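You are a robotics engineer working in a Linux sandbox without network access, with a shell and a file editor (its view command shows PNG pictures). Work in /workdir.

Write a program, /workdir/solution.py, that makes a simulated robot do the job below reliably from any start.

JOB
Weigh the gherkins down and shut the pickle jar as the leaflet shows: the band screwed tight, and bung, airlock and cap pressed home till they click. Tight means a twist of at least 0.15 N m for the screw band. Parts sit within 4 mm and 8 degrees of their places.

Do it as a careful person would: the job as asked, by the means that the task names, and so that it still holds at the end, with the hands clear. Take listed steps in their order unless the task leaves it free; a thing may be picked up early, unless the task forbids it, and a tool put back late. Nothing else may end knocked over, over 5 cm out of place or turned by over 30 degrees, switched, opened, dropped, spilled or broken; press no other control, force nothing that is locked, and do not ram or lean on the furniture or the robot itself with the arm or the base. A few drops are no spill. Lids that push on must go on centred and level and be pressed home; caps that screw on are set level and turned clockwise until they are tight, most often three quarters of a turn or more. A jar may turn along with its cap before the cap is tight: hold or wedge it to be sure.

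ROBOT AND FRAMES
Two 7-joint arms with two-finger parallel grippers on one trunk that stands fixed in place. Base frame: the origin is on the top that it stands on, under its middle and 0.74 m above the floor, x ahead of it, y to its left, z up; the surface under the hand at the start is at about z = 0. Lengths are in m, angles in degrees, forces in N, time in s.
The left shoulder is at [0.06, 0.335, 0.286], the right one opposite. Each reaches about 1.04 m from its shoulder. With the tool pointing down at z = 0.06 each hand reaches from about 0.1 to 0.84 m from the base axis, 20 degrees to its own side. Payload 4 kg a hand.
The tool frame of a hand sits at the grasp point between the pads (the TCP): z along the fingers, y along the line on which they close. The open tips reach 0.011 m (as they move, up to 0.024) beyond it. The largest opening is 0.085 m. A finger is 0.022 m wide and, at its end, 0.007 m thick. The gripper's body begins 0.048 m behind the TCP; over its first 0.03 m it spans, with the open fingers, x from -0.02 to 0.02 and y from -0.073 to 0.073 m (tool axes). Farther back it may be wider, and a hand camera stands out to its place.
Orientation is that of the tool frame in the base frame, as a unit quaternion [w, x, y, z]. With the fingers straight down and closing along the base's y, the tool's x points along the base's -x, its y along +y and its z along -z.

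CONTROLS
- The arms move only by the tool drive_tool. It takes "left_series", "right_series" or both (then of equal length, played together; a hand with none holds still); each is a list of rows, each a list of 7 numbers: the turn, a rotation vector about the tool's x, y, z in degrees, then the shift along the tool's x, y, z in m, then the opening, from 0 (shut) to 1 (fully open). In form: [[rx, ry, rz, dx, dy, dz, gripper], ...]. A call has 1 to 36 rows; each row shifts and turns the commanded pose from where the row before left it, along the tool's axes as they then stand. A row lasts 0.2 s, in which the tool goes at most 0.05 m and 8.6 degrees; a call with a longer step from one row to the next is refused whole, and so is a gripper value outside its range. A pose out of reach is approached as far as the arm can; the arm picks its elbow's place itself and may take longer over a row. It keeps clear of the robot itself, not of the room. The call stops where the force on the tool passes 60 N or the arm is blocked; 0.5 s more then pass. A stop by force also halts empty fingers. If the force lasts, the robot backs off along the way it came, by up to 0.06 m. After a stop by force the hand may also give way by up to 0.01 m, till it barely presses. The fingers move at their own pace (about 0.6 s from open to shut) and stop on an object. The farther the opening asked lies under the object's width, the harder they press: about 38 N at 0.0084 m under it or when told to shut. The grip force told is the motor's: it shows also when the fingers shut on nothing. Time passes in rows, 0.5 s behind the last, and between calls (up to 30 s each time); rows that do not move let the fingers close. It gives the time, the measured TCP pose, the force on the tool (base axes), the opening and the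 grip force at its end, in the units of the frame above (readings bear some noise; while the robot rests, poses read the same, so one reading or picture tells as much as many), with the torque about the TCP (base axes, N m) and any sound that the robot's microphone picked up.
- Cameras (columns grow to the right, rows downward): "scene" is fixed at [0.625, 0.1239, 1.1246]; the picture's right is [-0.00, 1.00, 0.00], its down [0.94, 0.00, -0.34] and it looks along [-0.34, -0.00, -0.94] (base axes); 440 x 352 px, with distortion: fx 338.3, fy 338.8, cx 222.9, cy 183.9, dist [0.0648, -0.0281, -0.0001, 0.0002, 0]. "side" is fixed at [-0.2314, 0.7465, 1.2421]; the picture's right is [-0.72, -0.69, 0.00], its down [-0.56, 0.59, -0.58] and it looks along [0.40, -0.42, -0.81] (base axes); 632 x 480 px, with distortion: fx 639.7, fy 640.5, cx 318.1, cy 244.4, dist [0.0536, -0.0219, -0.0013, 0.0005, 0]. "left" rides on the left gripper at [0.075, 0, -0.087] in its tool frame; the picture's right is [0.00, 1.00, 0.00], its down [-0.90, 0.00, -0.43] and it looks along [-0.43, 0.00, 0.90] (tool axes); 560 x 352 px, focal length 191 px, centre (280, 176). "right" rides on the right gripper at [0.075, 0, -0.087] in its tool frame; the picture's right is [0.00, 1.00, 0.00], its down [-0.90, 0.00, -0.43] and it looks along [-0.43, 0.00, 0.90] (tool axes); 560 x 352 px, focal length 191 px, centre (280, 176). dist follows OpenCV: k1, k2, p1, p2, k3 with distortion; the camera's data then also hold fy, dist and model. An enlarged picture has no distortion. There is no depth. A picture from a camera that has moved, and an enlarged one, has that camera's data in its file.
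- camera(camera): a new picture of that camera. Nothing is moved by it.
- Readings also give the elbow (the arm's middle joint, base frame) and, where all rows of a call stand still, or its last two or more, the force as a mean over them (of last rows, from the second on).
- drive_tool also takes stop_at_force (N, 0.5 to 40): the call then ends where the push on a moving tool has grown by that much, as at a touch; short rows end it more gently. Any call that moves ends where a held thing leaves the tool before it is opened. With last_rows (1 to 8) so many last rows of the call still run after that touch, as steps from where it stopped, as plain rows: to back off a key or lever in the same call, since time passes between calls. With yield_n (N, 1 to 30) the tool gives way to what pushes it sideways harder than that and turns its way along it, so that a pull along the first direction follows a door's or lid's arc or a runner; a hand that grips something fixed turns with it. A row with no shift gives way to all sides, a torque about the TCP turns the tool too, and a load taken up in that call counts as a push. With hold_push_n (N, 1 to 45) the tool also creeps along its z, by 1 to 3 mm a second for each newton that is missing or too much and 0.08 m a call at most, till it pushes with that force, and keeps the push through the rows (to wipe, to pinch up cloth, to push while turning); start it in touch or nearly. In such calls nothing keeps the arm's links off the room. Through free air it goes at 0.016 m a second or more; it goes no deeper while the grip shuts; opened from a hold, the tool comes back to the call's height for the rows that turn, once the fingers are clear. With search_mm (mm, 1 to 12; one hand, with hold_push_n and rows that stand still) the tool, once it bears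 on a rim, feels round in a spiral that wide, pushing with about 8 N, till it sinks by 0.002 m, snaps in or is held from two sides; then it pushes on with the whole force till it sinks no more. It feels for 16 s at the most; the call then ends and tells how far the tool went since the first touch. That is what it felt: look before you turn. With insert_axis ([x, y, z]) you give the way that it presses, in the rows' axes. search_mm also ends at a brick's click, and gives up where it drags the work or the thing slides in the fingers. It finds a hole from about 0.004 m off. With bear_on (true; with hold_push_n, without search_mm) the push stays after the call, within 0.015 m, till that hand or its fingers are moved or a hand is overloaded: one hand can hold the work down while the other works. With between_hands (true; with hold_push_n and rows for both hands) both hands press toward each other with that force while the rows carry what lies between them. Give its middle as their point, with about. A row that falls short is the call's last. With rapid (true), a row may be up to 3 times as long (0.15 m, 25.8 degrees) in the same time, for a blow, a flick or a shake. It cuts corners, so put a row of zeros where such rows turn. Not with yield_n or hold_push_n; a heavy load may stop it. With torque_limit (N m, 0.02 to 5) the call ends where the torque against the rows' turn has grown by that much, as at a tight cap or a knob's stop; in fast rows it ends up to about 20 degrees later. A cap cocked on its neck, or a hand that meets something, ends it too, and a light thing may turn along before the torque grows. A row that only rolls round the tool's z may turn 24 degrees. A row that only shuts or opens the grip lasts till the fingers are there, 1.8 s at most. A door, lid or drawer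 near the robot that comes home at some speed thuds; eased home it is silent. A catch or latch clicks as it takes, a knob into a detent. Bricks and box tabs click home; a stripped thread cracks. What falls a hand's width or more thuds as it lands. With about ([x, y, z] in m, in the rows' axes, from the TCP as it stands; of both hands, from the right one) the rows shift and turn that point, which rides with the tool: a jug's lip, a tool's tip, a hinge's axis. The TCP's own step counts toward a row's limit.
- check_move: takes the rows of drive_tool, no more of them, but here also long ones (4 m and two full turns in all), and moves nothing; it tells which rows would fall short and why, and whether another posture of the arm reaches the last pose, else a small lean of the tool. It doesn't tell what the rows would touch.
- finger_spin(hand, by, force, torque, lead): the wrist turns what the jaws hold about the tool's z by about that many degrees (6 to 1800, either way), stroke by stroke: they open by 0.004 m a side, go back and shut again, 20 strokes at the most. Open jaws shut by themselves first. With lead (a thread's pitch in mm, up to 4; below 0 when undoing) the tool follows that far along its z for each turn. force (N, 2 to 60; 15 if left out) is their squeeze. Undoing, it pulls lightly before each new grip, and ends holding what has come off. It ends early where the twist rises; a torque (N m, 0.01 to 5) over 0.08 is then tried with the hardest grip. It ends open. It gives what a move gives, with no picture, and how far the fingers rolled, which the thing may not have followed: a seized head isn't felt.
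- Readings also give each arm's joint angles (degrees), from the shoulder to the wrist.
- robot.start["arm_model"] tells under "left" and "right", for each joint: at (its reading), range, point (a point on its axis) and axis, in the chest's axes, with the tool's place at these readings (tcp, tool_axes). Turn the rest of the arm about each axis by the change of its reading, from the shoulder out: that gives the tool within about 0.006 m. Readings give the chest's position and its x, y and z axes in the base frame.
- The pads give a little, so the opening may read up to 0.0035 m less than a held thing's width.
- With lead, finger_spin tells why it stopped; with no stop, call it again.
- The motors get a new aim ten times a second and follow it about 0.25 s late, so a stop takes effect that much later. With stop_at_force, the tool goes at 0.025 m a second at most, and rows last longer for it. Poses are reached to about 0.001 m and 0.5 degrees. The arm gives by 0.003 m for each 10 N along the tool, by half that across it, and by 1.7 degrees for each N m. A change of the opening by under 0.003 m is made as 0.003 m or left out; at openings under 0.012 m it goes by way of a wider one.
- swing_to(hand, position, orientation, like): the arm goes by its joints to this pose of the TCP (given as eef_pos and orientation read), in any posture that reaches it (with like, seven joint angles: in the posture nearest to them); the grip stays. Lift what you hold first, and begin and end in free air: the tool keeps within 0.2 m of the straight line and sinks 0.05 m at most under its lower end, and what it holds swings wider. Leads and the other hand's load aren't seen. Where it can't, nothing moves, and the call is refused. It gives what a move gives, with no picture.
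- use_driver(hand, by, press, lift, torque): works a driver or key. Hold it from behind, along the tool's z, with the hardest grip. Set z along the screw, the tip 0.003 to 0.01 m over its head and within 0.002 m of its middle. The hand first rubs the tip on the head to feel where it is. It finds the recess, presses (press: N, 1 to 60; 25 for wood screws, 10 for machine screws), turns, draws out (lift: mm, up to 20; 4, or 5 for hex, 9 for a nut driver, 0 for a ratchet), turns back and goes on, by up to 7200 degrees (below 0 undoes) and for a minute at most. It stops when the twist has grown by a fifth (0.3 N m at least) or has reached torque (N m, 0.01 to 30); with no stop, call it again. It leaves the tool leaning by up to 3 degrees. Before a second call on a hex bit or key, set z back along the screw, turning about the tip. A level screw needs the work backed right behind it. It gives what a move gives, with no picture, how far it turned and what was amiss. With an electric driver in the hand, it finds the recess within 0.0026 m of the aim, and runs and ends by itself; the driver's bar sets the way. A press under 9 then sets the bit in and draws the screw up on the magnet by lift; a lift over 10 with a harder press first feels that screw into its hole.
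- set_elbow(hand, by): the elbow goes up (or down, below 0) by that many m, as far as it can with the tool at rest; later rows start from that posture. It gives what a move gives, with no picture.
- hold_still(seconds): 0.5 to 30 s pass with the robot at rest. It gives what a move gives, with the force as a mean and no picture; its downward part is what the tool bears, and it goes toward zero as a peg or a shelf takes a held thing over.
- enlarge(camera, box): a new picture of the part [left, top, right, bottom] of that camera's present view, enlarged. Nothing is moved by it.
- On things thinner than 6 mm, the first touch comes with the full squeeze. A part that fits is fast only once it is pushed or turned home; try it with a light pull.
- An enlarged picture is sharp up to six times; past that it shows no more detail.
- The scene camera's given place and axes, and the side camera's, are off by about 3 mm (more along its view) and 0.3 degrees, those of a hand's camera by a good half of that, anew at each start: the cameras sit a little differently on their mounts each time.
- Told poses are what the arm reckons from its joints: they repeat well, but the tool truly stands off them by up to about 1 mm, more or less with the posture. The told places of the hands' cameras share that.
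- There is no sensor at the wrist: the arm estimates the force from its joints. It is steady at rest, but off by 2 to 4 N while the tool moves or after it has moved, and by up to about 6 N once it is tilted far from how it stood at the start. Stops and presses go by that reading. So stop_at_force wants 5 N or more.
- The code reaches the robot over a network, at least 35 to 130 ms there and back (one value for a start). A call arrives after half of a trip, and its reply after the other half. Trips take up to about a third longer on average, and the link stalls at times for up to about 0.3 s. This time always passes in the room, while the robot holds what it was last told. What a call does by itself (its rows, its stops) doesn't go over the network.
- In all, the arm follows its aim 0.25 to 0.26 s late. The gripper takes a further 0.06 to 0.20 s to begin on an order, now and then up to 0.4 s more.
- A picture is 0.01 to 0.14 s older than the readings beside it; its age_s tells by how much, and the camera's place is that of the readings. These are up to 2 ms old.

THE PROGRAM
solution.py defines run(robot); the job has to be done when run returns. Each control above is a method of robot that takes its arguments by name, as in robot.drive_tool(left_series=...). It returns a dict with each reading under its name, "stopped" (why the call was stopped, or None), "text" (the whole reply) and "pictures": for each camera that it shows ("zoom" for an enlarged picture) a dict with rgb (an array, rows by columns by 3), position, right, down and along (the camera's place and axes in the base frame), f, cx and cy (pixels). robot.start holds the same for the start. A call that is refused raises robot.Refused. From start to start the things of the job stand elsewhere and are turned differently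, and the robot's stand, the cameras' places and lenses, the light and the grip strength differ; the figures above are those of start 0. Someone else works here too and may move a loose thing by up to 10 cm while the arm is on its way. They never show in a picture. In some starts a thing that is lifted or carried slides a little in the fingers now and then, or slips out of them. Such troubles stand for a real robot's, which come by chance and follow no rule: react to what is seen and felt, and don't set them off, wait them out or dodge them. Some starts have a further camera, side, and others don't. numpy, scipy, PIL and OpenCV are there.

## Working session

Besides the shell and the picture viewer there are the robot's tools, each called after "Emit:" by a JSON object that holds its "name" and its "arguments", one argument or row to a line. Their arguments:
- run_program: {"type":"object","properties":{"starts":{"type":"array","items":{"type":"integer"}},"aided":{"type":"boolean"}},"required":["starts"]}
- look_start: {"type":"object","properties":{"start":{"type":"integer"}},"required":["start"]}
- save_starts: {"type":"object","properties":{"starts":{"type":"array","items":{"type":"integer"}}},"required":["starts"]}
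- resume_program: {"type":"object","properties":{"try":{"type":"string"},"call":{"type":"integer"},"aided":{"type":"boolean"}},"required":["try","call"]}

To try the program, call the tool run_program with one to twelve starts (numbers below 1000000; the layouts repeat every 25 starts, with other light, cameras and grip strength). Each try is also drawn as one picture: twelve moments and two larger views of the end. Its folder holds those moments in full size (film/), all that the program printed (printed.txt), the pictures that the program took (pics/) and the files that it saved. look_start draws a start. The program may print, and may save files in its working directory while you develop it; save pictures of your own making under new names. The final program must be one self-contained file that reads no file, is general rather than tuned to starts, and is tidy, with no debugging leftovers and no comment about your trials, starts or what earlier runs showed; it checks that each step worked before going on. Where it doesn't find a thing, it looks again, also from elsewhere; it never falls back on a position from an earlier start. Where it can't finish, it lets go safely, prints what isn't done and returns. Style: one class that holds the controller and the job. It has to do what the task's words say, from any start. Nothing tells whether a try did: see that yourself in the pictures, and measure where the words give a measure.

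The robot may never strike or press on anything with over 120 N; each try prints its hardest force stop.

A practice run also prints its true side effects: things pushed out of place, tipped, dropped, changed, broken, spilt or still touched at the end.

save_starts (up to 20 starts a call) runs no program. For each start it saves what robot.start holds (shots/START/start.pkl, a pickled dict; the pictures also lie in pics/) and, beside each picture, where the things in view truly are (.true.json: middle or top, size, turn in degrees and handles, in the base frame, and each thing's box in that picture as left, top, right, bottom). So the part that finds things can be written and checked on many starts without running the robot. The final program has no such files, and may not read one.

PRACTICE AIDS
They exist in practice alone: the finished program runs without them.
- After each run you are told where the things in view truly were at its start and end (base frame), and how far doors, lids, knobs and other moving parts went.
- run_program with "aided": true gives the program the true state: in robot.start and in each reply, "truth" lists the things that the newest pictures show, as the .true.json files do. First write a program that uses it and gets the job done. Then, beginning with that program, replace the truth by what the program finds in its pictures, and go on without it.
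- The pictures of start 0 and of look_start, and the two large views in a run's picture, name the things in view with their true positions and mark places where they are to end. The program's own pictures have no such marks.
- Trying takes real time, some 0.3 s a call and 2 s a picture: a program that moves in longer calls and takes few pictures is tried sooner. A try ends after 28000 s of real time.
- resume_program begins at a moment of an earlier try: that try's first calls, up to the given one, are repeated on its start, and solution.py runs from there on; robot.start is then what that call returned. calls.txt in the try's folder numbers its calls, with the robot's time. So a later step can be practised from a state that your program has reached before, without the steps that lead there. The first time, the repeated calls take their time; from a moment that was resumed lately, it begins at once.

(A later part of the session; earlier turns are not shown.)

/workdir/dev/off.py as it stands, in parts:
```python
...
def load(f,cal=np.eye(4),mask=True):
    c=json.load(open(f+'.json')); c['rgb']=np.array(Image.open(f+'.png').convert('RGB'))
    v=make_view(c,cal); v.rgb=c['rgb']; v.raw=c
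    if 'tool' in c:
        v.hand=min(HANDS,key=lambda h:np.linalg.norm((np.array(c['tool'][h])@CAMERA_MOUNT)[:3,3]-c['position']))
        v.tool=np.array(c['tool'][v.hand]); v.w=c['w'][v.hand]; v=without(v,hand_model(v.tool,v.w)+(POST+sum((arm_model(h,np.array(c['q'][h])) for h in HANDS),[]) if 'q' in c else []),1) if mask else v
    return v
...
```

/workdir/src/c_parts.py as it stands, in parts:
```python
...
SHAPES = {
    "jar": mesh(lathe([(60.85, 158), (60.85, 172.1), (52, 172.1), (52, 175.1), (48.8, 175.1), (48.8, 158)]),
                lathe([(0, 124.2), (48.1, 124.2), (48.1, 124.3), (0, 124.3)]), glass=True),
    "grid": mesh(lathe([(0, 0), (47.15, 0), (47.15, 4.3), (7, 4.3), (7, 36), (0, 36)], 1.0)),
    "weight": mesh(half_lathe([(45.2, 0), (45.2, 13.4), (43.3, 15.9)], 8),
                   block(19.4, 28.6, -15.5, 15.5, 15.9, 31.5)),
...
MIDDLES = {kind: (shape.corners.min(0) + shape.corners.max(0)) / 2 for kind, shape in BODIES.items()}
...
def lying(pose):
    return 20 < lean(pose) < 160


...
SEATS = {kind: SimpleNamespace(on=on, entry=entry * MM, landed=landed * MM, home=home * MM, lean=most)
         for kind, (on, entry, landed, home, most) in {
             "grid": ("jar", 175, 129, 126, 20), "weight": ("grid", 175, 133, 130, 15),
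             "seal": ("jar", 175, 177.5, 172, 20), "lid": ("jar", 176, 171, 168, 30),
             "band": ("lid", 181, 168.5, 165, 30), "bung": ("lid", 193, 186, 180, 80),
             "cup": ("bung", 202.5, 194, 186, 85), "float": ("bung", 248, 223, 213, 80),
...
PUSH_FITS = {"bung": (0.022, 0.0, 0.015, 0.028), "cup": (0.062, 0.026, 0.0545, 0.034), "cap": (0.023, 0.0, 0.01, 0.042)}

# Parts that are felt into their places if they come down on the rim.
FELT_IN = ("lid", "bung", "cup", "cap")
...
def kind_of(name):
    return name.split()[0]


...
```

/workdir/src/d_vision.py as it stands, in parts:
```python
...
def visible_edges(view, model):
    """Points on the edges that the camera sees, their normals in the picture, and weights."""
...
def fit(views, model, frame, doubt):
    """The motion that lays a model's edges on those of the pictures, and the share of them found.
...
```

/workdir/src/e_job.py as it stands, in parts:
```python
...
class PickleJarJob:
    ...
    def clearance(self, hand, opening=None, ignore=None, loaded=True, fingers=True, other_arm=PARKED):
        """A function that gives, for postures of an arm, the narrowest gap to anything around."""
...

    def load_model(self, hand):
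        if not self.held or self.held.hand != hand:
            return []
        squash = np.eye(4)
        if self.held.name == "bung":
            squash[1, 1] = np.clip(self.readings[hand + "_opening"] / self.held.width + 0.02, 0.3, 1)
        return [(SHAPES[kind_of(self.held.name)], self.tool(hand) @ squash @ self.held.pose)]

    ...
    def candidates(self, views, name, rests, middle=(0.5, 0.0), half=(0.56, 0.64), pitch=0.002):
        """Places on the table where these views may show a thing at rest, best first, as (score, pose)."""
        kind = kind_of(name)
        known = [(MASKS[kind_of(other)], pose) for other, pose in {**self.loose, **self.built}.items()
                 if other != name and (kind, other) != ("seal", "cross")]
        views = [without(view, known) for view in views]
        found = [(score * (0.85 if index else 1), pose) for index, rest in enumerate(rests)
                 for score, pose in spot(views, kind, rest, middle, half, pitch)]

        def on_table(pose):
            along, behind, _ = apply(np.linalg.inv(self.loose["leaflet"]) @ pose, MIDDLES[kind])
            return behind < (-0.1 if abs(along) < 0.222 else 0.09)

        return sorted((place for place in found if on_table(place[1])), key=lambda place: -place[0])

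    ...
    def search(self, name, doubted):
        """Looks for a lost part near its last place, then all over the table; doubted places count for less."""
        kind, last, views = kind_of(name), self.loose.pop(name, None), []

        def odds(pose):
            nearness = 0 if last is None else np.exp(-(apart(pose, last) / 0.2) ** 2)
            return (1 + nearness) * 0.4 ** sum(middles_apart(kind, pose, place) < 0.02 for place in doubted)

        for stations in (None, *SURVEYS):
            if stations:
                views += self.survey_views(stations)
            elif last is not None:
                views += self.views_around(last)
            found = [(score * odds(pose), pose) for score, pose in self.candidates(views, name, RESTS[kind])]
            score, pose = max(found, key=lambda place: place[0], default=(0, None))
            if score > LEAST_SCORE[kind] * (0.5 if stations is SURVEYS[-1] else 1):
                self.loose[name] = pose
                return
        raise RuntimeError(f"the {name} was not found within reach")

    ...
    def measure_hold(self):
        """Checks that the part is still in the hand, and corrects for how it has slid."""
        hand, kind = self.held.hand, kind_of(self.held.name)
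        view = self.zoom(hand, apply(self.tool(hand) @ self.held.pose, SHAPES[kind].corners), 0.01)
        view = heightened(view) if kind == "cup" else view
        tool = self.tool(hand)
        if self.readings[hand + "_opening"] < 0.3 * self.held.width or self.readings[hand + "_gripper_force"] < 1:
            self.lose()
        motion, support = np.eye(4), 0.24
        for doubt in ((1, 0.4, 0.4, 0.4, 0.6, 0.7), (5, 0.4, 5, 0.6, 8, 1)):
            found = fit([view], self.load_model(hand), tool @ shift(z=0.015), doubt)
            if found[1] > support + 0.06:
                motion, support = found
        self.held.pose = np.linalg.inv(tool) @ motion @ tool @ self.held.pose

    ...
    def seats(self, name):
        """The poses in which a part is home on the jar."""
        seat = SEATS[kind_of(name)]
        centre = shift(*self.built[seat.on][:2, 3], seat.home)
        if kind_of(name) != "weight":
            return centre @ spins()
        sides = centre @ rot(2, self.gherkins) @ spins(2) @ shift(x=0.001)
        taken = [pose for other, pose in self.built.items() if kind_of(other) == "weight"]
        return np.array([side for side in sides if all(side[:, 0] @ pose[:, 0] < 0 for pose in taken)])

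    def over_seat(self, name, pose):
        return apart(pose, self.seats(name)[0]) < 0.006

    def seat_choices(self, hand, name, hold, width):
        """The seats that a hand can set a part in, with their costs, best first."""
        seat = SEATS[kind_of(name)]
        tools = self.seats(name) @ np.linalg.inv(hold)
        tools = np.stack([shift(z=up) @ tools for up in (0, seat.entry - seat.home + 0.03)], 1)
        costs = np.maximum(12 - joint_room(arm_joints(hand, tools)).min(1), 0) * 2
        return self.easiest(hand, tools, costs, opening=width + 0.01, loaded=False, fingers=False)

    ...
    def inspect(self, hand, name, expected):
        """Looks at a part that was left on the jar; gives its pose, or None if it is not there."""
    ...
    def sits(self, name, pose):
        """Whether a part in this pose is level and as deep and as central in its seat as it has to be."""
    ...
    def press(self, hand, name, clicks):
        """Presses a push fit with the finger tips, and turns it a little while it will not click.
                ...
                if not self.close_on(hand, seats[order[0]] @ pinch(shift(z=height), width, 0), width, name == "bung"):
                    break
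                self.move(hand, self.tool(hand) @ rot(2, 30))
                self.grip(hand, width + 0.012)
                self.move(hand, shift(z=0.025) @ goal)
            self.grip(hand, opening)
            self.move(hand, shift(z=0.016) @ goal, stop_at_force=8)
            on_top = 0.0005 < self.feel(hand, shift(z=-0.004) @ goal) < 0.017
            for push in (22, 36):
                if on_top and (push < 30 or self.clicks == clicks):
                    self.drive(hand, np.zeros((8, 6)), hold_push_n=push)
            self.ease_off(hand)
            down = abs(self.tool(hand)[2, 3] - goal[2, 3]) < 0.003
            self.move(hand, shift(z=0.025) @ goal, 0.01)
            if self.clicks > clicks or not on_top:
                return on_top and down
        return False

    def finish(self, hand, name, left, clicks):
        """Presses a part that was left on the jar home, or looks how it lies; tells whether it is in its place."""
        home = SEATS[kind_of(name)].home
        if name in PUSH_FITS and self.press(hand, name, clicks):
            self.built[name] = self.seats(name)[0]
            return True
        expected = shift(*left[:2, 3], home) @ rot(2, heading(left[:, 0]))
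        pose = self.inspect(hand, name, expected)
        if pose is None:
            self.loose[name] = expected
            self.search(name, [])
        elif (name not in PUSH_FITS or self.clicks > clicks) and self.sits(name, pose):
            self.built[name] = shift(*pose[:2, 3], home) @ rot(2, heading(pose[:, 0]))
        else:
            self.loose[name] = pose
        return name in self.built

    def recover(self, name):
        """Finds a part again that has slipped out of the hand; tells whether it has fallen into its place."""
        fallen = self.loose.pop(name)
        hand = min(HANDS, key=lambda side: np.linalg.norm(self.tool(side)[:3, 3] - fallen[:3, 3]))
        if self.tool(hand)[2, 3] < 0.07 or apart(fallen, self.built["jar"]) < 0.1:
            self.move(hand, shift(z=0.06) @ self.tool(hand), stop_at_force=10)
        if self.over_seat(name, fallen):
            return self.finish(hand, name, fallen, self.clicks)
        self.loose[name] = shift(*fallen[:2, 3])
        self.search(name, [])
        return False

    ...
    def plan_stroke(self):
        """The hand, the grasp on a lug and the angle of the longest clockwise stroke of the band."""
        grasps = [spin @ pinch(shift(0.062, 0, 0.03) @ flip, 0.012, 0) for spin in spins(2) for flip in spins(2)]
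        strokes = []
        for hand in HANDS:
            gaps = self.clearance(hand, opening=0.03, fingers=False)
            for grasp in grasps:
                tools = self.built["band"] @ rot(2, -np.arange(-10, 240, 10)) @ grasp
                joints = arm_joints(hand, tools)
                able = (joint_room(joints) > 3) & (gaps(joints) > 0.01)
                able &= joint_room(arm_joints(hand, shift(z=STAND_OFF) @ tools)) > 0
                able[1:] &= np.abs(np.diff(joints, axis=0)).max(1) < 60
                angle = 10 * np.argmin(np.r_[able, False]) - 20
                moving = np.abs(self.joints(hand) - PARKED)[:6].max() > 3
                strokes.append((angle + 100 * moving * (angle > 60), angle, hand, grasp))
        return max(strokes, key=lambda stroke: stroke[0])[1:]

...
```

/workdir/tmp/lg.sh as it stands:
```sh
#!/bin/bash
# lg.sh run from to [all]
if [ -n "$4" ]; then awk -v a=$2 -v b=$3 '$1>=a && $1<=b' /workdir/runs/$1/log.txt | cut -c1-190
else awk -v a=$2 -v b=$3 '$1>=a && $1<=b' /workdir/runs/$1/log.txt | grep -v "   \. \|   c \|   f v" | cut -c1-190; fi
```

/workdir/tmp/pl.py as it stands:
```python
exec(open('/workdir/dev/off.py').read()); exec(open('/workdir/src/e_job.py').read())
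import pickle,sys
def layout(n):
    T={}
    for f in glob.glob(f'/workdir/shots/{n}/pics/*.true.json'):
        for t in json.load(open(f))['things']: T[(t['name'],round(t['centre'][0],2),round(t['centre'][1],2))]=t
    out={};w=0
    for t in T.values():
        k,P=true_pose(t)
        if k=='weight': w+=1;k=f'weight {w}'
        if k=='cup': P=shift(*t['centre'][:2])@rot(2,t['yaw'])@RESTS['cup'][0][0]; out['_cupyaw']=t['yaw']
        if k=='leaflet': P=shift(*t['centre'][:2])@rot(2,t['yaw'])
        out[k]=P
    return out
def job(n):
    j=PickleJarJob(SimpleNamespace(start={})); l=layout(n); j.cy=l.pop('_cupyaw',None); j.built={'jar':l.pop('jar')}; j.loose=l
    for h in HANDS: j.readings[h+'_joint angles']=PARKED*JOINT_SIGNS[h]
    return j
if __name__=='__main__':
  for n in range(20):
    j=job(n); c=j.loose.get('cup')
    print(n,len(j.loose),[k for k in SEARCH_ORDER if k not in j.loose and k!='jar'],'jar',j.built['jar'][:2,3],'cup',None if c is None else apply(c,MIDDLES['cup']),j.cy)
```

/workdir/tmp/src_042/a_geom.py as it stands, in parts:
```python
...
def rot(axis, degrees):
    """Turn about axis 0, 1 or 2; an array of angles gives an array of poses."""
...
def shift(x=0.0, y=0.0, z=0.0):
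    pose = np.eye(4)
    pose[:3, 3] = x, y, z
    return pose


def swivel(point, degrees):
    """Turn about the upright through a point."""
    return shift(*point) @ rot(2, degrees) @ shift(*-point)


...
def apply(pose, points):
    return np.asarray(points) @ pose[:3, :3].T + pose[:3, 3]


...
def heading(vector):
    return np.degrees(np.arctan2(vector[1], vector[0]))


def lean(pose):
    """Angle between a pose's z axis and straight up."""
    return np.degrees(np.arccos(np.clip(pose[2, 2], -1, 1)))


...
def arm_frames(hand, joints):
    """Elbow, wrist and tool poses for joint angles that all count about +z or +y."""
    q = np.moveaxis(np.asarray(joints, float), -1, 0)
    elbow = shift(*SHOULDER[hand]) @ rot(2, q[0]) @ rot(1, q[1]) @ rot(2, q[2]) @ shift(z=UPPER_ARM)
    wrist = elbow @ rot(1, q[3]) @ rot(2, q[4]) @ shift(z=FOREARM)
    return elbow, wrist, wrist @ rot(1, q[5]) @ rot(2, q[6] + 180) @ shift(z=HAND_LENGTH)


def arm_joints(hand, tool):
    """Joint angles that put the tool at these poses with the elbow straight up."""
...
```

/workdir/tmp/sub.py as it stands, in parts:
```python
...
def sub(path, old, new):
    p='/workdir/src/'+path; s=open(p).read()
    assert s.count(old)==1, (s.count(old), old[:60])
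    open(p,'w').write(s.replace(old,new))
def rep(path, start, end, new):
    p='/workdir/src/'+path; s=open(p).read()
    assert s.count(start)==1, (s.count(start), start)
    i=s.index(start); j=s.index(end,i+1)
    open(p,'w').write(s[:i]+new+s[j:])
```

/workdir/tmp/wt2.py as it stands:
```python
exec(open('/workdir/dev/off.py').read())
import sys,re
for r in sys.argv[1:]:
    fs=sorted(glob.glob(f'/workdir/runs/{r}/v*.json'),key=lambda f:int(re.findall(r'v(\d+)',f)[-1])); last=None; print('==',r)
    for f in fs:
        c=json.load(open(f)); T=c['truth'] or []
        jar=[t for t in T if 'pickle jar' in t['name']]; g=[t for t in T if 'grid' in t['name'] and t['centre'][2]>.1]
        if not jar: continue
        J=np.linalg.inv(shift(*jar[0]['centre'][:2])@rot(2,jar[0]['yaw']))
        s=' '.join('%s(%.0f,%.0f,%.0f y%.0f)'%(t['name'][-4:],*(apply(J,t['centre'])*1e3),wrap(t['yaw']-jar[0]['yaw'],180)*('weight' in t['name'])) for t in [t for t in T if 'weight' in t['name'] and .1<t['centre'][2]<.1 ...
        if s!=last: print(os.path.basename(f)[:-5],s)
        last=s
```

```bash
cd /workdir; tmp/lg.sh 043_start35 546 590 a; python tmp/wt2.py 043_start5 | awk 'NF>=3'
```

```text
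 546       . swing l (405.3,-135.7,260.4 y-151 t150.5) F [0.2 0.  0.6] w33.7/44  [-39  46   0  52 -28  92 113]
 547       . swing l (340.8,9.7,471.5 y-150 t124.7) F [ 0.9 -0.2 -4.1] w33.7/44  [-83  19   1  77  52 104  72]
 548       . swing l (240.8,10.5,271.4 y-150 t124.5) F [ 2.9 -0.8 -2. ] w33.7/44  [-95  30   0 100  42  90  39]
 550        f v550 [3.0, 3.0, 0.5, 0.0, 0.0, 3.0] su 0.75 [ 1.   0.8  0.1  0.   0.  -0.2]
 550        f v550 [1.2, 1.2, 0.0, 0.0, 0.0, 0.0] su 0.11 [-1.2 -0.   0.   0.   0.   0. ]
 550    = sight -> True (292.7,-38.5,0.0 y-0 t0.0)T(293,-39,88 f0 y-102 t0)
 551       . swing l (282.9,-45.6,263.5 y-150 t124.5) F [ 0.  -1.3 -2.9] w33.7/43  [-91  36   2  90  45  89  45]
 553        f v553 [1.0, 0.4, 0.4, 0.4, 0.6, 0.7] su 0.48 [-0.1 -0.   0.2  0.  -0.  -0.1]
 553        f v553 [5.0, 0.4, 5.0, 0.6, 8.0, 1.0] su 0.74 [ 2.3  0.2 -2.9 -0.   5.   0.1]
 553    = measure_hold -> None cup(288.0,-42.0,227.4 y30 t5.0)T(290,-41,258 f225 y-142 t5)
 554       . drive l (284.3,-44.6,250.3 y-150 t119.4) F [ 0.6  0.8 -2.1] w33.7/44  Mz0.04
 555       . drive l (284.7,-43.3,242.5 y-150 t119.4) F [-0.6 -1.1 -3.2] w33.7/44  Mz0.14
 556       . drive l (284.9,-44.3,243.7 y-150 t119.4) F [ 0.1 -1.  -4. ] w33.7/44  Mz0.16
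 557        . drive l (284.9,-44.3,222.9 y-149 t119.7) F [ 1.5 -1.9 -1.8] w33.7/44 STOP Mz0.34
 558        . drive l (284.8,-44.3,222.9 y-150 t119.7) F [ 0.3 -1.5 -1. ] w33.7/44 STOP Mz0.21
 558    = feel left -> 0.005255 (293.1,-39.3,187.2 y30 t0.3)
 558   = lower cup -> True 
 559      . drive l (284.8,-44.3,222.9 y-150 t119.7) F [ 0.7 -1.3 -1.9] w33.7/20  Mz0.21
 560      . drive l (284.8,-44.3,222.9 y-150 t119.7) F [ 0.9 -1.2 -2.5] w54.7/0  Mz0.22
 561      . drive l (246.9,-66.0,247.0 y-150 t119.8) F [ 0.5 -1.  -2.5] w54.7/0  Mz0.12
 561   { press left cup 1
 562      >> swing_to ['heard: snap']
 562       . swing l (293.5,-39.1,296.8 y-45 t180.0) F [-0.8  1.9 -1.4] w54.7/0  [-57  18   0  86   0  76 -12]
 563       . drive l (293.5,-39.1,296.7 y-45 t180.0) F [-1.   2.2 -1.2] w25.7/0  Mz-0.01
 564       . drive l (292.4,-39.5,287.7 y-45 t179.9) F [-0.8  1.  -0.9] w25.7/0  Mz0.00
 565        . drive l (293.1,-39.1,272.6 y-45 t179.9) F [-0.6  1.5  0.5] w25.7/0 STOP Mz0.05
 566        . drive l (293.2,-38.9,272.4 y-45 t179.9) F [-1.5  0.9 -0.1] w25.7/1 STOP Mz0.04
 566    = feel left -> 0.004533 
 567       . drive l (292.1,-41.2,270.6 y-45 t179.0) F [-5.7  3.  23.4] w26.9/4  Mz0.03
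 568       . drive l (292.6,-39.8,271.3 y-45 t179.4) F [-1.  -0.9  8.3] w26.0/1  Mz0.04
 569       . drive l (293.6,-38.0,292.1 y-45 t179.7) F [ 0.2  2.1 -1.3] w25.7/0  Mz0.09
 569   = press left cup -> True 
 569  = fit_part cup -> None 
 569  { fit_part float
 569   { pick float
 569    = plan float -> (2.152,left,1105) 
 570       . drive l (293.7,-37.9,292.1 y-45 t179.5) F [ 0.2  2.  -1.3] w85.2/0  Mz0.09
 571       . swing l (319.7,10.9,342.9 y-45 t179.7) F [ 1.9  0.9 -1.8] w85.2/0  [-51  14   0  84   0  82  -6]
 572       . swing l (532.1,205.9,132.6 y-15 t179.7) F [ 1.2  0.6 -3.1] w85.2/0  [-15  35   1  93  -1  53   1]
 574        f v574 [4.0, 4.0, 0.5, 0.3, 0.3, 0.0] su 0.95 [ 0.2 -1.4  0.2 -0.1 -0.2  0. ]
 574    = measure left float -> True (532.3,204.6,0.2 y0 t0.2)T(532,205,22 f0 y47 t0)
 574    = plan float -> (2.131,left,1105) 
 575       . drive l (532.1,205.8,132.5 y-15 t179.7) F [ 1.3  0.6 -3. ] w25.7/0  Mz0.05
 576       . swing l (532.5,204.8,132.6 y-15 t179.9) F [ 0.   1.7 -3.5] w25.7/0  [-15  35   1  93  -1  53   1]
 577        . drive l (531.4,204.4,87.3 y-15 t179.7) F [-0.4 -0.9 -2.2] w25.7/0  Mz0.07
 578         . drive l (532.1,204.3,57.9 y-15 t179.5) F [-1.4 -0.3 -0.3] w25.7/0  Mz0.09
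 578     = feel left -> 0.0004942 
 579        . drive l (532.0,204.2,57.9 y-15 t179.5) F [-1.3  0.  -0.1] w12.1/44  Mz0.09
 579    = close_on left -> True 
 580       . drive l (532.0,204.9,87.6 y-15 t179.6) F [ 1.3  2.1 -1.7] w12.1/44  Mz-0.05
 582        f v582 [1.0, 0.4, 0.4, 0.4, 0.6, 0.7] su 0.80 [-0.1 -0.1 -0.   0.5  0.3  0. ]
 582        f v582 [5.0, 0.4, 5.0, 0.6, 8.0, 1.0] su 0.87 [-0.4  0.1  0.3  0.8  0.6  0. ]
 582    = measure_hold -> None float(532.1,205.0,29.3 y0 t0.9)T(532,205,52 f30 y47 t1)
 582   = pick float -> True 
 582   { lower float
 583       . swing l (288.6,58.2,342.4 y-60 t179.0) F [-0.1  2.  -1.9] w11.6/44  [-48   7  -2  93   0  81  11]
 584       . swing l (263.4,15.0,292.3 y-60 t179.0) F [-0.9  1.1 -1.6] w11.6/44  [-57  11   1  97  -1  72   4]
 586        f v586 [3.0, 3.0, 0.5, 0.0, 0.0, 3.0] su 0.96 [ 0.4 -4.9  0.4  0.   0.   0.2]
 586    = sight -> True (293.1,-43.4,0.0 y-0 t0.0)T(294,-42,88 f0 y-102 t0)
 587       . swing l (239.1,-22.4,342.1 y-60 t179.0) F [ 1.   1.3 -1.8] w11.6/43  [-61  12  -1  86   0  82  -2]
 588       . swing l (294.5,-44.4,330.9 y-60 t179.0) F [ 0.   1.1 -2.2] w11.6/44  [-57  18   0  80  -1  82   3]
 590        f v590 [1.0, 0.4, 0.4, 0.4, 0.6, 0.7] su 0.85 [ 0.1 -0.   0.  -0.2 -0.1 -0. ]
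 590        f v590 [5.0, 0.4, 5.0, 0.6, 8.0, 1.0] su 0.86 [-0.  -0.1  0.1 -0.3 -0.1  0. ]
 590    = measure_hold -> None float(293.4,-44.1,273.1 y-45 t0.3)T(294,-44,295 f273 y-1 t1)
v91 ight(-26,2,146 y0)
v124 ight(26,1,146 y0) ight(-26,2,146 y0)
v461 ight(26,1,146 y0) ight(-27,1,146 y0)
v481 ight(26,1,146 y0) ight(-26,2,146 y0)
v560 ight(24,-1,146 y0) ight(-28,1,146 y0)
v600 ight(24,7,146 y4) ight(-30,-2,146 y2)
```

```bash
cd /workdir; cat src/a_geom.py; cat tmp/pl2.py
```

```text
"""Weighs the gherkins down and shuts the pickle jar, as its leaflet shows.

Lengths are in metres unless a name or a note says millimetres, angles are in
degrees, and poses are 4 x 4 matrices in the robot's base frame.
"""
import heapq
from types import SimpleNamespace

import cv2
import numpy as np
from scipy.spatial import cKDTree
from scipy.spatial.transform import Rotation

MM = 0.001
HANDS = ("left", "right")
OTHER = {"left": "right", "right": "left"}


# ---------------------------------------------------------------- geometry

def rot(axis, degrees):
    """Turn about axis 0, 1 or 2; an array of angles gives an array of poses."""
    angle = np.radians(np.asarray(degrees, float))
    pose = np.broadcast_to(np.eye(4), angle.shape + (4, 4)).copy()
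    i, j = (axis + 1) % 3, (axis + 2) % 3
    pose[..., i, i] = pose[..., j, j] = np.cos(angle)
    pose[..., j, i] = np.sin(angle)
    pose[..., i, j] = -np.sin(angle)
    return pose


def shift(x=0.0, y=0.0, z=0.0):
    pose = np.eye(4)
    pose[:3, 3] = x, y, z
    return pose


def swivel(point, degrees):
    """Turn about the upright through a point."""
    return shift(*point) @ rot(2, degrees) @ shift(*-point)


def screw(step):
    """Pose from a shift and a rotation vector in degrees."""
    pose = shift(*step[:3])
    pose[:3, :3] = cv2.Rodrigues(np.radians(np.asarray(step[3:], float)))[0]
    return pose


def between(a, b):
    """Shift and rotation vector that lead from pose a to pose b, in a's axes."""
    step = np.linalg.inv(a) @ b
    turn = Rotation.from_matrix(step[:3, :3]).as_rotvec(degrees=True)
    return np.r_[step[:3, 3], turn]


def line(a, b, pace=0.04, turn=7.0):
    """Evenly spaced poses on the straight way from a to b, without a."""
    step = between(a, b)
    count = int(max(np.linalg.norm(step[:3]) / pace, np.linalg.norm(step[3:]) / turn)) + 1
    return [a @ screw(step * (i + 1) / count) for i in range(count)]


def apply(pose, points):
    return np.asarray(points) @ pose[:3, :3].T + pose[:3, 3]


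def wrap(degrees, period=360.0):
    return (degrees + period / 2) % period - period / 2


def heading(vector):
    return np.degrees(np.arctan2(vector[1], vector[0]))


def lean(pose):
    """Angle between a pose's z axis and straight up."""
    return np.degrees(np.arccos(np.clip(pose[2, 2], -1, 1)))


def spins(count=24):
    return rot(2, np.arange(count) * 360 / count)


def circle(pose, radius, count=24):
    return (pose @ spins(count) @ [radius, 0, 0, 1])[:, :3]


def apart(a, b):
    """Distance between two poses, seen from above."""
    return float(np.hypot(*(a[:2, 3] - b[:2, 3])))


# ---------------------------------------------------------------- the robot

SHOULDER = {"left": np.array([0.06, 0.335, 0.286]), "right": np.array([0.06, -0.335, 0.286])}
JOINT_SIGNS = {"left": np.array([-1, 1, 1, 1, 1, 1, 1]), "right": np.array([1, 1, -1, 1, -1, 1, -1])}
UPPER_ARM, FOREARM, HAND_LENGTH = 0.4208, 0.3143, 0.3095
JOINT_LOW = np.array([-150, -60, -90, 20, -140, 12, -168])
JOINT_HIGH = np.array([150, 110, 90, 142, 140, 113, 168])
PARKED = np.array([0.0, -30, 0, 90, 0, 100, 0])
FULL_OPENING = 0.085
GRASP_ROOM = 0.014
TOOL_DOWN = rot(1, 180)
CAMERA_MOUNT = shift(0.075, 0, -0.0877) @ rot(1, -25.5) @ rot(2, 90)
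HAND_LENS = np.array([[191.2, 0, 280], [0, 191.2, 176], [0, 0, 1]])
HAND_PICTURE = (560, 352)


def arm_frames(hand, joints):
    """Elbow, wrist and tool poses for joint angles that all count about +z or +y."""
    q = np.moveaxis(np.asarray(joints, float), -1, 0)
    elbow = shift(*SHOULDER[hand]) @ rot(2, q[0]) @ rot(1, q[1]) @ rot(2, q[2]) @ shift(z=UPPER_ARM)
    wrist = elbow @ rot(1, q[3]) @ rot(2, q[4]) @ shift(z=FOREARM)
    return elbow, wrist, wrist @ rot(1, q[5]) @ rot(2, q[6] + 180) @ shift(z=HAND_LENGTH)


def arm_joints(hand, tool):
    """Joint angles that put the tool at these poses with the elbow straight up."""
    tool = np.asarray(tool)
    x, y, z = np.moveaxis(tool[..., :3, 3] - HAND_LENGTH * tool[..., :3, 2] - SHOULDER[hand], -1, 0)
    cosine = (x * x + y * y + z * z - UPPER_ARM ** 2 - FOREARM ** 2) / (2 * UPPER_ARM * FOREARM)
    bend = np.arccos(np.clip(cosine, -1, 1))
    rise = np.arctan2(np.hypot(x, y), z) - np.arctan2(FOREARM * np.sin(bend), UPPER_ARM + FOREARM * np.cos(bend))
    swing = np.arctan2(y, x)
    rest = rot(1, -np.degrees(rise + bend)) @ rot(2, -np.degrees(swing)) @ tool
    return np.degrees(np.stack([
        swing, rise, 0 * rise, bend, np.arctan2(rest[..., 1, 2], rest[..., 0, 2]),
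        np.arccos(np.clip(rest[..., 2, 2], -1, 1)), np.arctan2(-rest[..., 2, 1], rest[..., 2, 0])], -1))


def joint_room(joints):
    """Degrees left to the nearest limit; below zero the pose is out of reach."""
    return np.minimum(joints - JOINT_LOW, JOINT_HIGH - joints).min(-1)


def strain(hand, tool):
    """How awkward these tool poses are for an arm; endless where they are out of reach."""
    joints = arm_joints(hand, tool)
    room = joint_room(joints)
    across = np.maximum(-np.sign(SHOULDER[hand][1]) * tool[..., 1, 3], 0)
    awkward = 0.4 * np.maximum(20 - room, 0) + 0.03 * np.abs(joints[..., 4]) + 0.01 * np.abs(joints[..., 6])
    return np.where(room > 0, awkward + 0.05 * np.maximum(60 - joints[..., 3], 0) + 40 * across, np.inf)


def detours(hand, joints):
    """Postures near a given one that take the hand up, back or aside, out of the way of things."""
    tool = arm_frames(hand, joints)[2]
    tools = [shift(z=up) @ tool for up in (0.03, 0.07, 0.14, 0.24)] + [tool @ shift(z=-back) for back in (0.06, 0.14)]
    tools += [shift(*place) @ tool for aside, up in ((0.05, 0.05), (0.16, 0.06), (0.1, 0.2))
              for place in circle(shift(z=up), aside, 6)]
    folded = [joints + part * (PARKED - joints) * [0, 1, 1, 1, 1, 1, 0] for part in (0.3, 0.6, 1.0)]
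    return [posture for posture in [*arm_joints(hand, np.array(tools)), *folded] if joint_room(posture) > -3]


def tip_reach(opening):
    """How far the finger tips stand out beyond the TCP at this opening."""
    return 0.011 + np.sqrt(0.05715 ** 2 - (opening / 2 - 0.0049) ** 2) - 0.0437


def tip_height(tools, width):
    """How high the finger tips stay while they shut on a thing of this width."""
    half = (width + GRASP_ROOM) / 2 + 0.007
    return (tools[:, 2, 3] + tools[:, 2, 2] * (tip_reach(width) - 0.0043) - 0.0043
            - 0.0066 * np.abs(tools[:, 2, 0]) - half * np.abs(tools[:, 2, 1]))


def hand_balls(opening):
    """Balls (x, y, z, radius) that cover the hand, in the tool frame; the pads come first."""
    tip, half = tip_reach(opening), opening / 2
    balls = [(x, side * (half + 0.0035), tip - back, 0.0055)
             for side in (-1, 1) for x in (-0.006, 0.006) for back in (0.0055, 0.016, 0.027)]
    for side in (-1, 1):
        balls += [(0, side * (half + 0.006), tip - 0.044, 0.016),
                  (0, side * (half * 0.8 + 0.02), tip - 0.066, 0.022),
                  (0, side * (half * 0.2 + 0.044), -0.07, 0.023),
                  (0.05, side * 0.025, -0.165, 0.034)]
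    balls += [(0.075, 0, -0.1, 0.032)]
    balls += [(0, 0, -back, 0.048) for back in (0.1, 0.14, 0.18, 0.22, 0.26, 0.31)]
    return np.array(balls)


PAD_BALLS = 12


def arm_balls(hand, joints, carried):
    """Balls that cover the arm in each posture: those given in the tool frame, then the links."""
    elbow, wrist, tool = arm_frames(hand, np.atleast_2d(joints))
    elbow, wrist = elbow[:, None, :3, 3], wrist[:, None, :3, 3]
    along = np.linspace(0.2, 1, 5)[:, None]
    centres = np.concatenate([carried[:, :3] @ tool[:, :3, :3].transpose(0, 2, 1) + tool[:, None, :3, 3],
                              wrist + along * (elbow - wrist),
                              SHOULDER[hand] + along * (elbow - SHOULDER[hand])], 1)
    return centres, np.r_[carried[:, 3], np.full(10, 0.058)]
exec(open('/workdir/tmp/pl.py').read().split("if __name__")[0])
for n in range(20):
    j=job(n); out=[]
    for name in STEPS:
        if name not in j.loose: out.append(name+'?'); continue
        if name=='cup':
            m=apply(j.loose['cup'],MIDDLES['cup']); s=''
            for yaw in range(0,360,30):
                P=shift(*m[:2])@rot(2,yaw)@RESTS['cup'][0][0]; c=j.grasp_choices('cup',P); s+='x' if not c else 'D' if j.plan('cup',c) else 's'
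            out.append(s)
        else:
            c=j.grasp_choices(name,j.loose[name]); p=j.plan(name,c) if c else None
            out.append(f'{name}:X' if not c else f'{name}:s' if not p else '%s%.0f'%(p[1][0],p[0]))
        j.loose.pop(name); j.built[name]=j.seats(name)[0] if SEATS[kind_of(name)].on in j.built else shift(*j.built['jar'][:2,3],SEATS[kind_of(name)].home)
    print(n,*out,flush=True)
```

```bash
cd /workdir; cat tmp/pl.py | head -30; cat > tmp/ck.py <<'EOF'
exec(open('/workdir/tmp/pl.py').read().split("if __name__")[0])
j=job(0)
j.loose={}; j.built={'cup':shift(.2931,-.0393,.187)}; j.opening['left']=0.0547
T=shift(.2469,-.066,.247); 
q0=np.array([-91,36,2,90,45,89,45.]); T[:3,:3]=(arm_frames('left',q0)[2]@rot(1,5))[:3,:3]; print(lean(T))
if lean(T)>125: T[:3,:3]=(arm_frames('left',q0)[2]@rot(1,-5))[:3,:3]
a=arm_joints('left',T); b=np.array([-57,18,0,86,0,76,-12.]); print(a)
qs=np.linspace(a,b,15); print(j.clearance('left')(qs)*1e3); print(arm_frames('left',qs)[2][:,:3,3]*1e3)
EOF
python tmp/ck.py
```

```text
exec(open('/workdir/dev/off.py').read()); exec(open('/workdir/src/e_job.py').read())
import pickle,sys
def layout(n):
    T={}
    for f in glob.glob(f'/workdir/shots/{n}/pics/*.true.json'):
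        for t in json.load(open(f))['things']: T[(t['name'],round(t['centre'][0],2),round(t['centre'][1],2))]=t
    out={};w=0
    for t in T.values():
        k,P=true_pose(t)
        if k=='weight': w+=1;k=f'weight {w}'
        if k=='cup': P=shift(*t['centre'][:2])@rot(2,t['yaw'])@RESTS['cup'][0][0]; out['_cupyaw']=t['yaw']
        if k=='leaflet': P=shift(*t['centre'][:2])@rot(2,t['yaw'])
        out[k]=P
    return out
def job(n):
    j=PickleJarJob(SimpleNamespace(start={})); l=layout(n); j.cy=l.pop('_cupyaw',None); j.built={'jar':l.pop('jar')}; j.loose=l
    for h in HANDS: j.readings[h+'_joint angles']=PARKED*JOINT_SIGNS[h]
    return j
if __name__=='__main__':
  for n in range(20):
    j=job(n); c=j.loose.get('cup')
    print(n,len(j.loose),[k for k in SEARCH_ORDER if k not in j.loose and k!='jar'],'jar',j.built['jar'][:2,3],'cup',None if c is None else apply(c,MIDDLES['cup']),j.cy)
129.59146085600125
[-94.97  43.28   0.    84.49  45.8   95.16  40.25]
[ 5.12  7.18 -4.34 -3.94 -2.92 -5.49 -5.91 -3.69 -2.3   4.08  9.25 10.8  10.55 18.08 31.52]
[[246.9  -66.   247.  ]
 [253.49 -55.11 244.31]
 [258.66 -45.48 242.21]
 [262.66 -37.22 240.82]
 [265.74 -30.41 240.27]
 [268.16 -25.08 240.66]
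 [270.18 -21.22 242.1 ]
 [272.03 -18.76 244.68]
 [273.96 -17.63 248.49]
 [276.17 -17.7  253.61]
 [278.84 -18.82 260.11]
 [282.15 -20.8  268.02]
 [286.2  -23.44 277.41]
 [291.11 -26.52 288.29]
 [296.92 -29.82 300.67]]
```

```bash
cd /workdir; cp -r src tmp/src_043; cat > tmp/e1.py <<'EOF'
exec(open('/workdir/tmp/sub.py').read())
E='e_job'
import inspect
print(inspect.getsource(sub) if False else open('/workdir/tmp/sub.py').read())
EOF
python tmp/e1.py; cat dev/build.sh; cat src/b_mesh.py
```

```text
import sys
def sub(path, old, new):
    p='/workdir/src/'+path; s=open(p).read()
    assert s.count(old)==1, (s.count(old), old[:60])
    open(p,'w').write(s.replace(old,new))
def rep(path, start, end, new):
    p='/workdir/src/'+path; s=open(p).read()
    assert s.count(start)==1, (s.count(start), start)
    i=s.index(start); j=s.index(end,i+1)
    open(p,'w').write(s[:i]+new+s[j:])

#!/bin/bash
cd /workdir; cat src/[a-e]_*.py > solution.py; [ "$1" = dev ] && cat dev/wrap.py >> solution.py; python3 -c "
import ast;ast.parse(open('solution.py').read())"; wc -l solution.py


# ---------------------------------------------------------------- shapes
# A skin is a stack of rings of points, given in millimetres, from below upward.

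def bevelled(outline, bevel):
    """An open outline with its left-hand corners cut off."""
    outline = np.array(outline, float)
    points = [outline[0]]
    for before, corner, after in zip(outline, outline[1:], outline[2:]):
        a, b = (side / np.linalg.norm(side) for side in (corner - before, after - corner))
        sharp = bevel and a[0] * b[1] - a[1] * b[0] > 0.9
        points += [corner - bevel * a, corner + bevel * b] if sharp else [corner]
    return points + [outline[-1]]


def lathe(profile, bevel=0.0):
    """Skin swept by a profile of (radius, height) points."""
    angle = np.arange(48) * np.pi / 24
    return MM * np.array([np.c_[r * np.cos(angle), r * np.sin(angle), np.full(48, z)]
                          for r, z in bevelled(profile, bevel)])


def prism(outline, bottom, top, bevel=0.0):
    """Upright skin over a convex outline that runs anticlockwise."""
    outline = np.array(outline, float)
    side = np.roll(outline, -1, 0) - outline
    normal = side[:, ::-1] * [1, -1] / np.linalg.norm(side, axis=1, keepdims=True)
    previous = np.roll(normal, 1, 0)
    inner = outline - bevel * (normal + previous) / (1 + (normal * previous).sum(1, keepdims=True))
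    middle = np.broadcast_to(outline.mean(0), outline.shape)
    flanks = [(outline, bottom + bevel), (outline, top - bevel)] if bevel else []
    rings = [(middle, bottom), (inner, bottom), *flanks, (inner, top), (middle, top)]
    return MM * np.array([np.c_[ring, np.full(len(ring), z)] for ring, z in rings])


def block(x0, x1, y0, y1, bottom, top, bevel=0.0):
    corners = [(x0, 0.5 * (y0 + y1)), (x0, y0), (x1, y0), (x1, y1), (x0, y1), (x0, 0.5 * (y0 + y1))]
    return prism(bevelled(corners, bevel * 0.99)[1:-1], bottom, top, bevel)


def half_lathe(profile, cut):
    """What lies beyond x = cut of a solid with this profile of (radius, height) points."""
    rings = []
    for radius, z in profile:
        angle = np.linspace(-1, 1, 21) * np.arccos(cut / radius)
        rings.append(np.c_[radius * np.cos(angle), radius * np.sin(angle), np.full(21, z)])
    bottom, top = (np.broadcast_to(ring.mean(0), ring.shape) for ring in (rings[0], rings[-1]))
    return MM * np.array([bottom, *rings, top])


def mesh(*skins, glass=False):
    """Corners, faces and edges of skins; every edge knows the two faces that meet in it."""
    faces, edges, corner_count, face_count = [], [], 0, 0
    for skin in skins:
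        rings, sides = skin.shape[:2]
        here = corner_count + np.arange(rings * sides).reshape(rings, sides)
        beside = np.roll(here, -1, 1)
        face = face_count + np.arange((rings - 1) * sides).reshape(rings - 1, sides)
        faces.append(np.stack([here[:-1], beside[:-1], beside[1:], here[1:]], -1).reshape(-1, 4))
        edges.append(np.stack([here[1:-1], beside[1:-1], face[:-1], face[1:]], -1).reshape(-1, 4))
        edges.append(np.stack([here[:-1], here[1:], face, np.roll(face, 1, 1)], -1).reshape(-1, 4))
        corner_count += here.size
        face_count += face.size
    corners = np.concatenate([skin.reshape(-1, 3) for skin in skins])
    faces, edges = np.concatenate(faces), np.concatenate(edges)
    quads = corners[faces]
    normals = np.cross(quads[:, 2] - quads[:, 0], quads[:, 3] - quads[:, 1])
    normals /= np.linalg.norm(normals, axis=1, keepdims=True) + 1e-15
    crease = (normals[edges[:, 2]] * normals[edges[:, 3]]).sum(1) < 0.85
    return SimpleNamespace(corners=corners, quads=quads, normals=normals, edges=edges, crease=crease, glass=glass)


def cloud(shape, spacing=0.007):
    """Points spread over the surface of a shape."""
    points = []
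    for a, b, c, d in shape.quads:
        u, v = (np.linspace(0, 1, int(length / spacing) + 2)
                for length in (max(np.linalg.norm(b - a), np.linalg.norm(c - d)), np.linalg.norm(d - a)))
        u, v = u[:, None, None], v[:, None]
        points.append(((a + u * (b - a)) * (1 - v) + (d + u * (c - d)) * v).reshape(-1, 3))
    points = np.concatenate(points)
    return points[np.unique(np.round(points / spacing), axis=0, return_index=True)[1]]
```

```bash
cd /workdir; cat > tmp/e1.py <<'EOF'
exec(open('/workdir/tmp/sub.py').read())
E='e_job.py'
sub(E,'''    def load_model(self, hand):
        if not''','''    def load_model(self, hand, fuller=0.045):
        """The part in a hand; the soft bung is a little fuller than the opening between the fingers."""
        if not''')
sub(E,'''/ self.held.width + 0.02, 0.3, 1)''','''/ self.held.width + fuller, 0.3, 1)''')
sub(E,'''        motion, support = np.eye(4), 0.24
        for doubt in ((1, 0.4, 0.4, 0.4, 0.6, 0.7), (5, 0.4, 5, 0.6, 8, 1)):
            found = fit([view], self.load_model(hand), tool @ shift(z=0.015), doubt)
''','''        soft = kind == "bung"
        models = [self.load_model(hand, fuller) for fuller in ((0.02, 0.045, 0.07) if soft else (0,))]
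        motion, support = np.eye(4), 0.24
        for doubt in ((1, 0.4, 0.4, 0.4, 0.6, 0.7), (1.2 if soft else 5, 0.4, 5, 0.6, 8, 1)):
            found = max((fit([view], model, tool @ shift(z=0.015), doubt) for model in models), key=itemgetter(1))
''')
sub('a_geom.py','import heapq\n','import heapq\nfrom operator import itemgetter\n')
sub(E,'''            for push in (22, 36):
                if on_top and (push < 30 or self.clicks == clicks):
''','''            for push in PUSHES:
                if on_top and (push == PUSHES[0] or self.clicks == clicks):
''')
sub('c_parts.py','''# Parts that are felt into''','''# The pushes that are tried on a push fit, in newtons, until it clicks.
PUSHES = (15, 24, 36)

# Parts that are felt into''')
rep(E,'''        home = SEATS[kind_of(name)].home
        if name in PUSH_FITS and self.press''','''    def recover''','''        seat = SEATS[kind_of(name)]
        expected = shift(*left[:2, 3], seat.home) @ rot(2, heading(left[:, 0]))
        self.loose[name] = shift(z=seat.landed - seat.home) @ expected
        if name in PUSH_FITS and self.press(hand, name, clicks):
            pose = self.seats(name)[0]
        else:
            pose = self.inspect(hand, name, expected)
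            if pose is None:
                self.search(name, [])
                return False
            if (name in PUSH_FITS and self.clicks == clicks) or not self.sits(name, pose):
                self.loose[name] = pose
                return False
        del self.loose[name]
        self.built[name] = shift(*pose[:2, 3], seat.home) @ rot(2, heading(pose[:, 0]))
        return True

''')
EOF
python tmp/e1.py; awk 'length>120{print FILENAME":"FNR": "$0}' src/*.py
```

```text
src/e_job.py:146:         """Postures that lead to a goal posture and keep this much room, except near the ends; None if there are none."""
src/e_job.py:197:         """Indices of the sequences of tool poses that an arm can follow clear of things, and their costs, best first."""
src/e_job.py:388:             guesses += [swivel(apply(guess, MIDDLES[kind]), 180) @ guess for guess in [pose, *guesses[::2]] if lying(guess)]
src/e_job.py:390:         pose, support = max(fits, key=lambda found: found[1] ** 2 * visible_edges(view, [(SHAPES[kind], found[0])])[2].sum())
```

```bash
cd /workdir; cat > tmp/e1.py <<'EOF'
exec(open('/workdir/tmp/sub.py').read())
E='e_job.py'
sub(E,'"""Postures that lead to a goal posture and keep this much room, except near the ends; None if there are none."""','"""Postures that lead to a goal posture and keep this much room, except near the ends; else None."""')
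sub(E,'"""Indices of the sequences of tool poses that an arm can follow clear of things, and their costs, best first."""','"""Indices and costs of the sequences of tool poses that an arm can follow clear of things, best first."""')
sub(E,'''            guesses += [swivel(apply(guess, MIDDLES[kind]), 180) @ guess for guess in [pose, *guesses[::2]] if lying(guess)]
''','''            guesses += [swivel(apply(guess, MIDDLES[kind]), 180) @ guess
                        for guess in [pose, *guesses[::2]] if lying(guess)]
''')
sub(E,'''        pose, support = max(fits, key=lambda found: found[1] ** 2 * visible_edges(view, [(SHAPES[kind], found[0])])[2].sum())
''','''        merits = [support ** 2 * visible_edges(view, [(SHAPES[kind], pose)])[2].sum() for pose, support in fits]
        pose, support = fits[np.argmax(merits)]
''')
sub(E,'max(found, key=lambda place: place[0], default=(0, None))','max(found, key=itemgetter(0), default=(0, None))')
sub(E,'max(strokes, key=lambda stroke: stroke[0])','max(strokes, key=itemgetter(0))')
sub(E,'key=lambda place: -place[0])','key=itemgetter(0), reverse=True)')
EOF
python tmp/e1.py
cat > tmp/kn.py <<'EOF'
# moves of things that are not being handled
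import sys,re,glob,json,os,numpy as np
NAMES={'pressing grid':'grid','rubber seal':'seal','jar lid':'lid','screw band':'band','rubber bung':'bung','airlock cup':'cup','airlock float':'float','airlock cap':'cap','seal holder':'cross','airlock holder':'rack','pickle jar':'jar','leaflet':'leaflet','marble weight':'weight'}
for r in sys.argv[1:]:
    log=open(f'/workdir/runs/{r}/log.txt').read()
    steps=[(int(n),k) for n,k in re.findall(r'(\d+)  \{ fit_part (\w+)',log)]+[(int(n),'tighten') for n in re.findall(r'(\d+)  \{ tighten',log)]
    steps.sort(); last={}; out=[]
    for n in sorted(int(re.findall(r'v(\d+)',f)[-1]) for f in glob.glob(f'/workdir/runs/{r}/v*.json')):
        c=json.load(open(f'/workdir/runs/{r}/v{n}.json'))
        for t in c['truth'] or []:
            k=NAMES[t['name']]; p=np.array(t['centre'])*1e3
            if k=='weight' or (k!='jar' and p[2]>100 and k!='leaflet'): continue
            if k in last:
                m,q,y=last[k]; between={s for a,s in steps if m<=a<n}|{([s for a,s in steps if a<m] or ['-'])[-1]}
                dy=(t['yaw']-y+90)%180-90
                if k not in between and not(k=='jar' and between=={'tighten'}) and (np.linalg.norm(p-q)>1.8 or abs(dy)>2): out.append(f"{k}@{m}-{n}({'/'.join(between)}) d{(p-q).round().astype(int).tolist()} y{dy:.0f}")
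            last[k]=(n,p,t['yaw'])
    print(r,*out,sep='\n   ')
EOF
python tmp/kn.py 043_start{37,38,40,36,5,26,27,31,32,28,29,35}
```

```text
043_start37
043_start38
043_start40
043_start36
043_start5
   jar@533-560(cup/bung) d[0, 1, 0] y4
   jar@575-600(cup/float) d[-1, -4, 0] y-1
043_start26
043_start27
043_start31
043_start32
043_start28
043_start29
043_start35
   jar@553-574(cup/float) d[1, -3, 0] y0
```

```bash
cd /workdir; dev/build.sh dev; python -c "
import time;t=time.time();exec(open('solution.py').read().split('# ======== DEV')[0]);print(time.time()-t)"; python -m pyflakes solution.py 2>&1 | head
```

```text
1728 solution.py
0.8087151050567627
python3.13: No module named pyflakes
```

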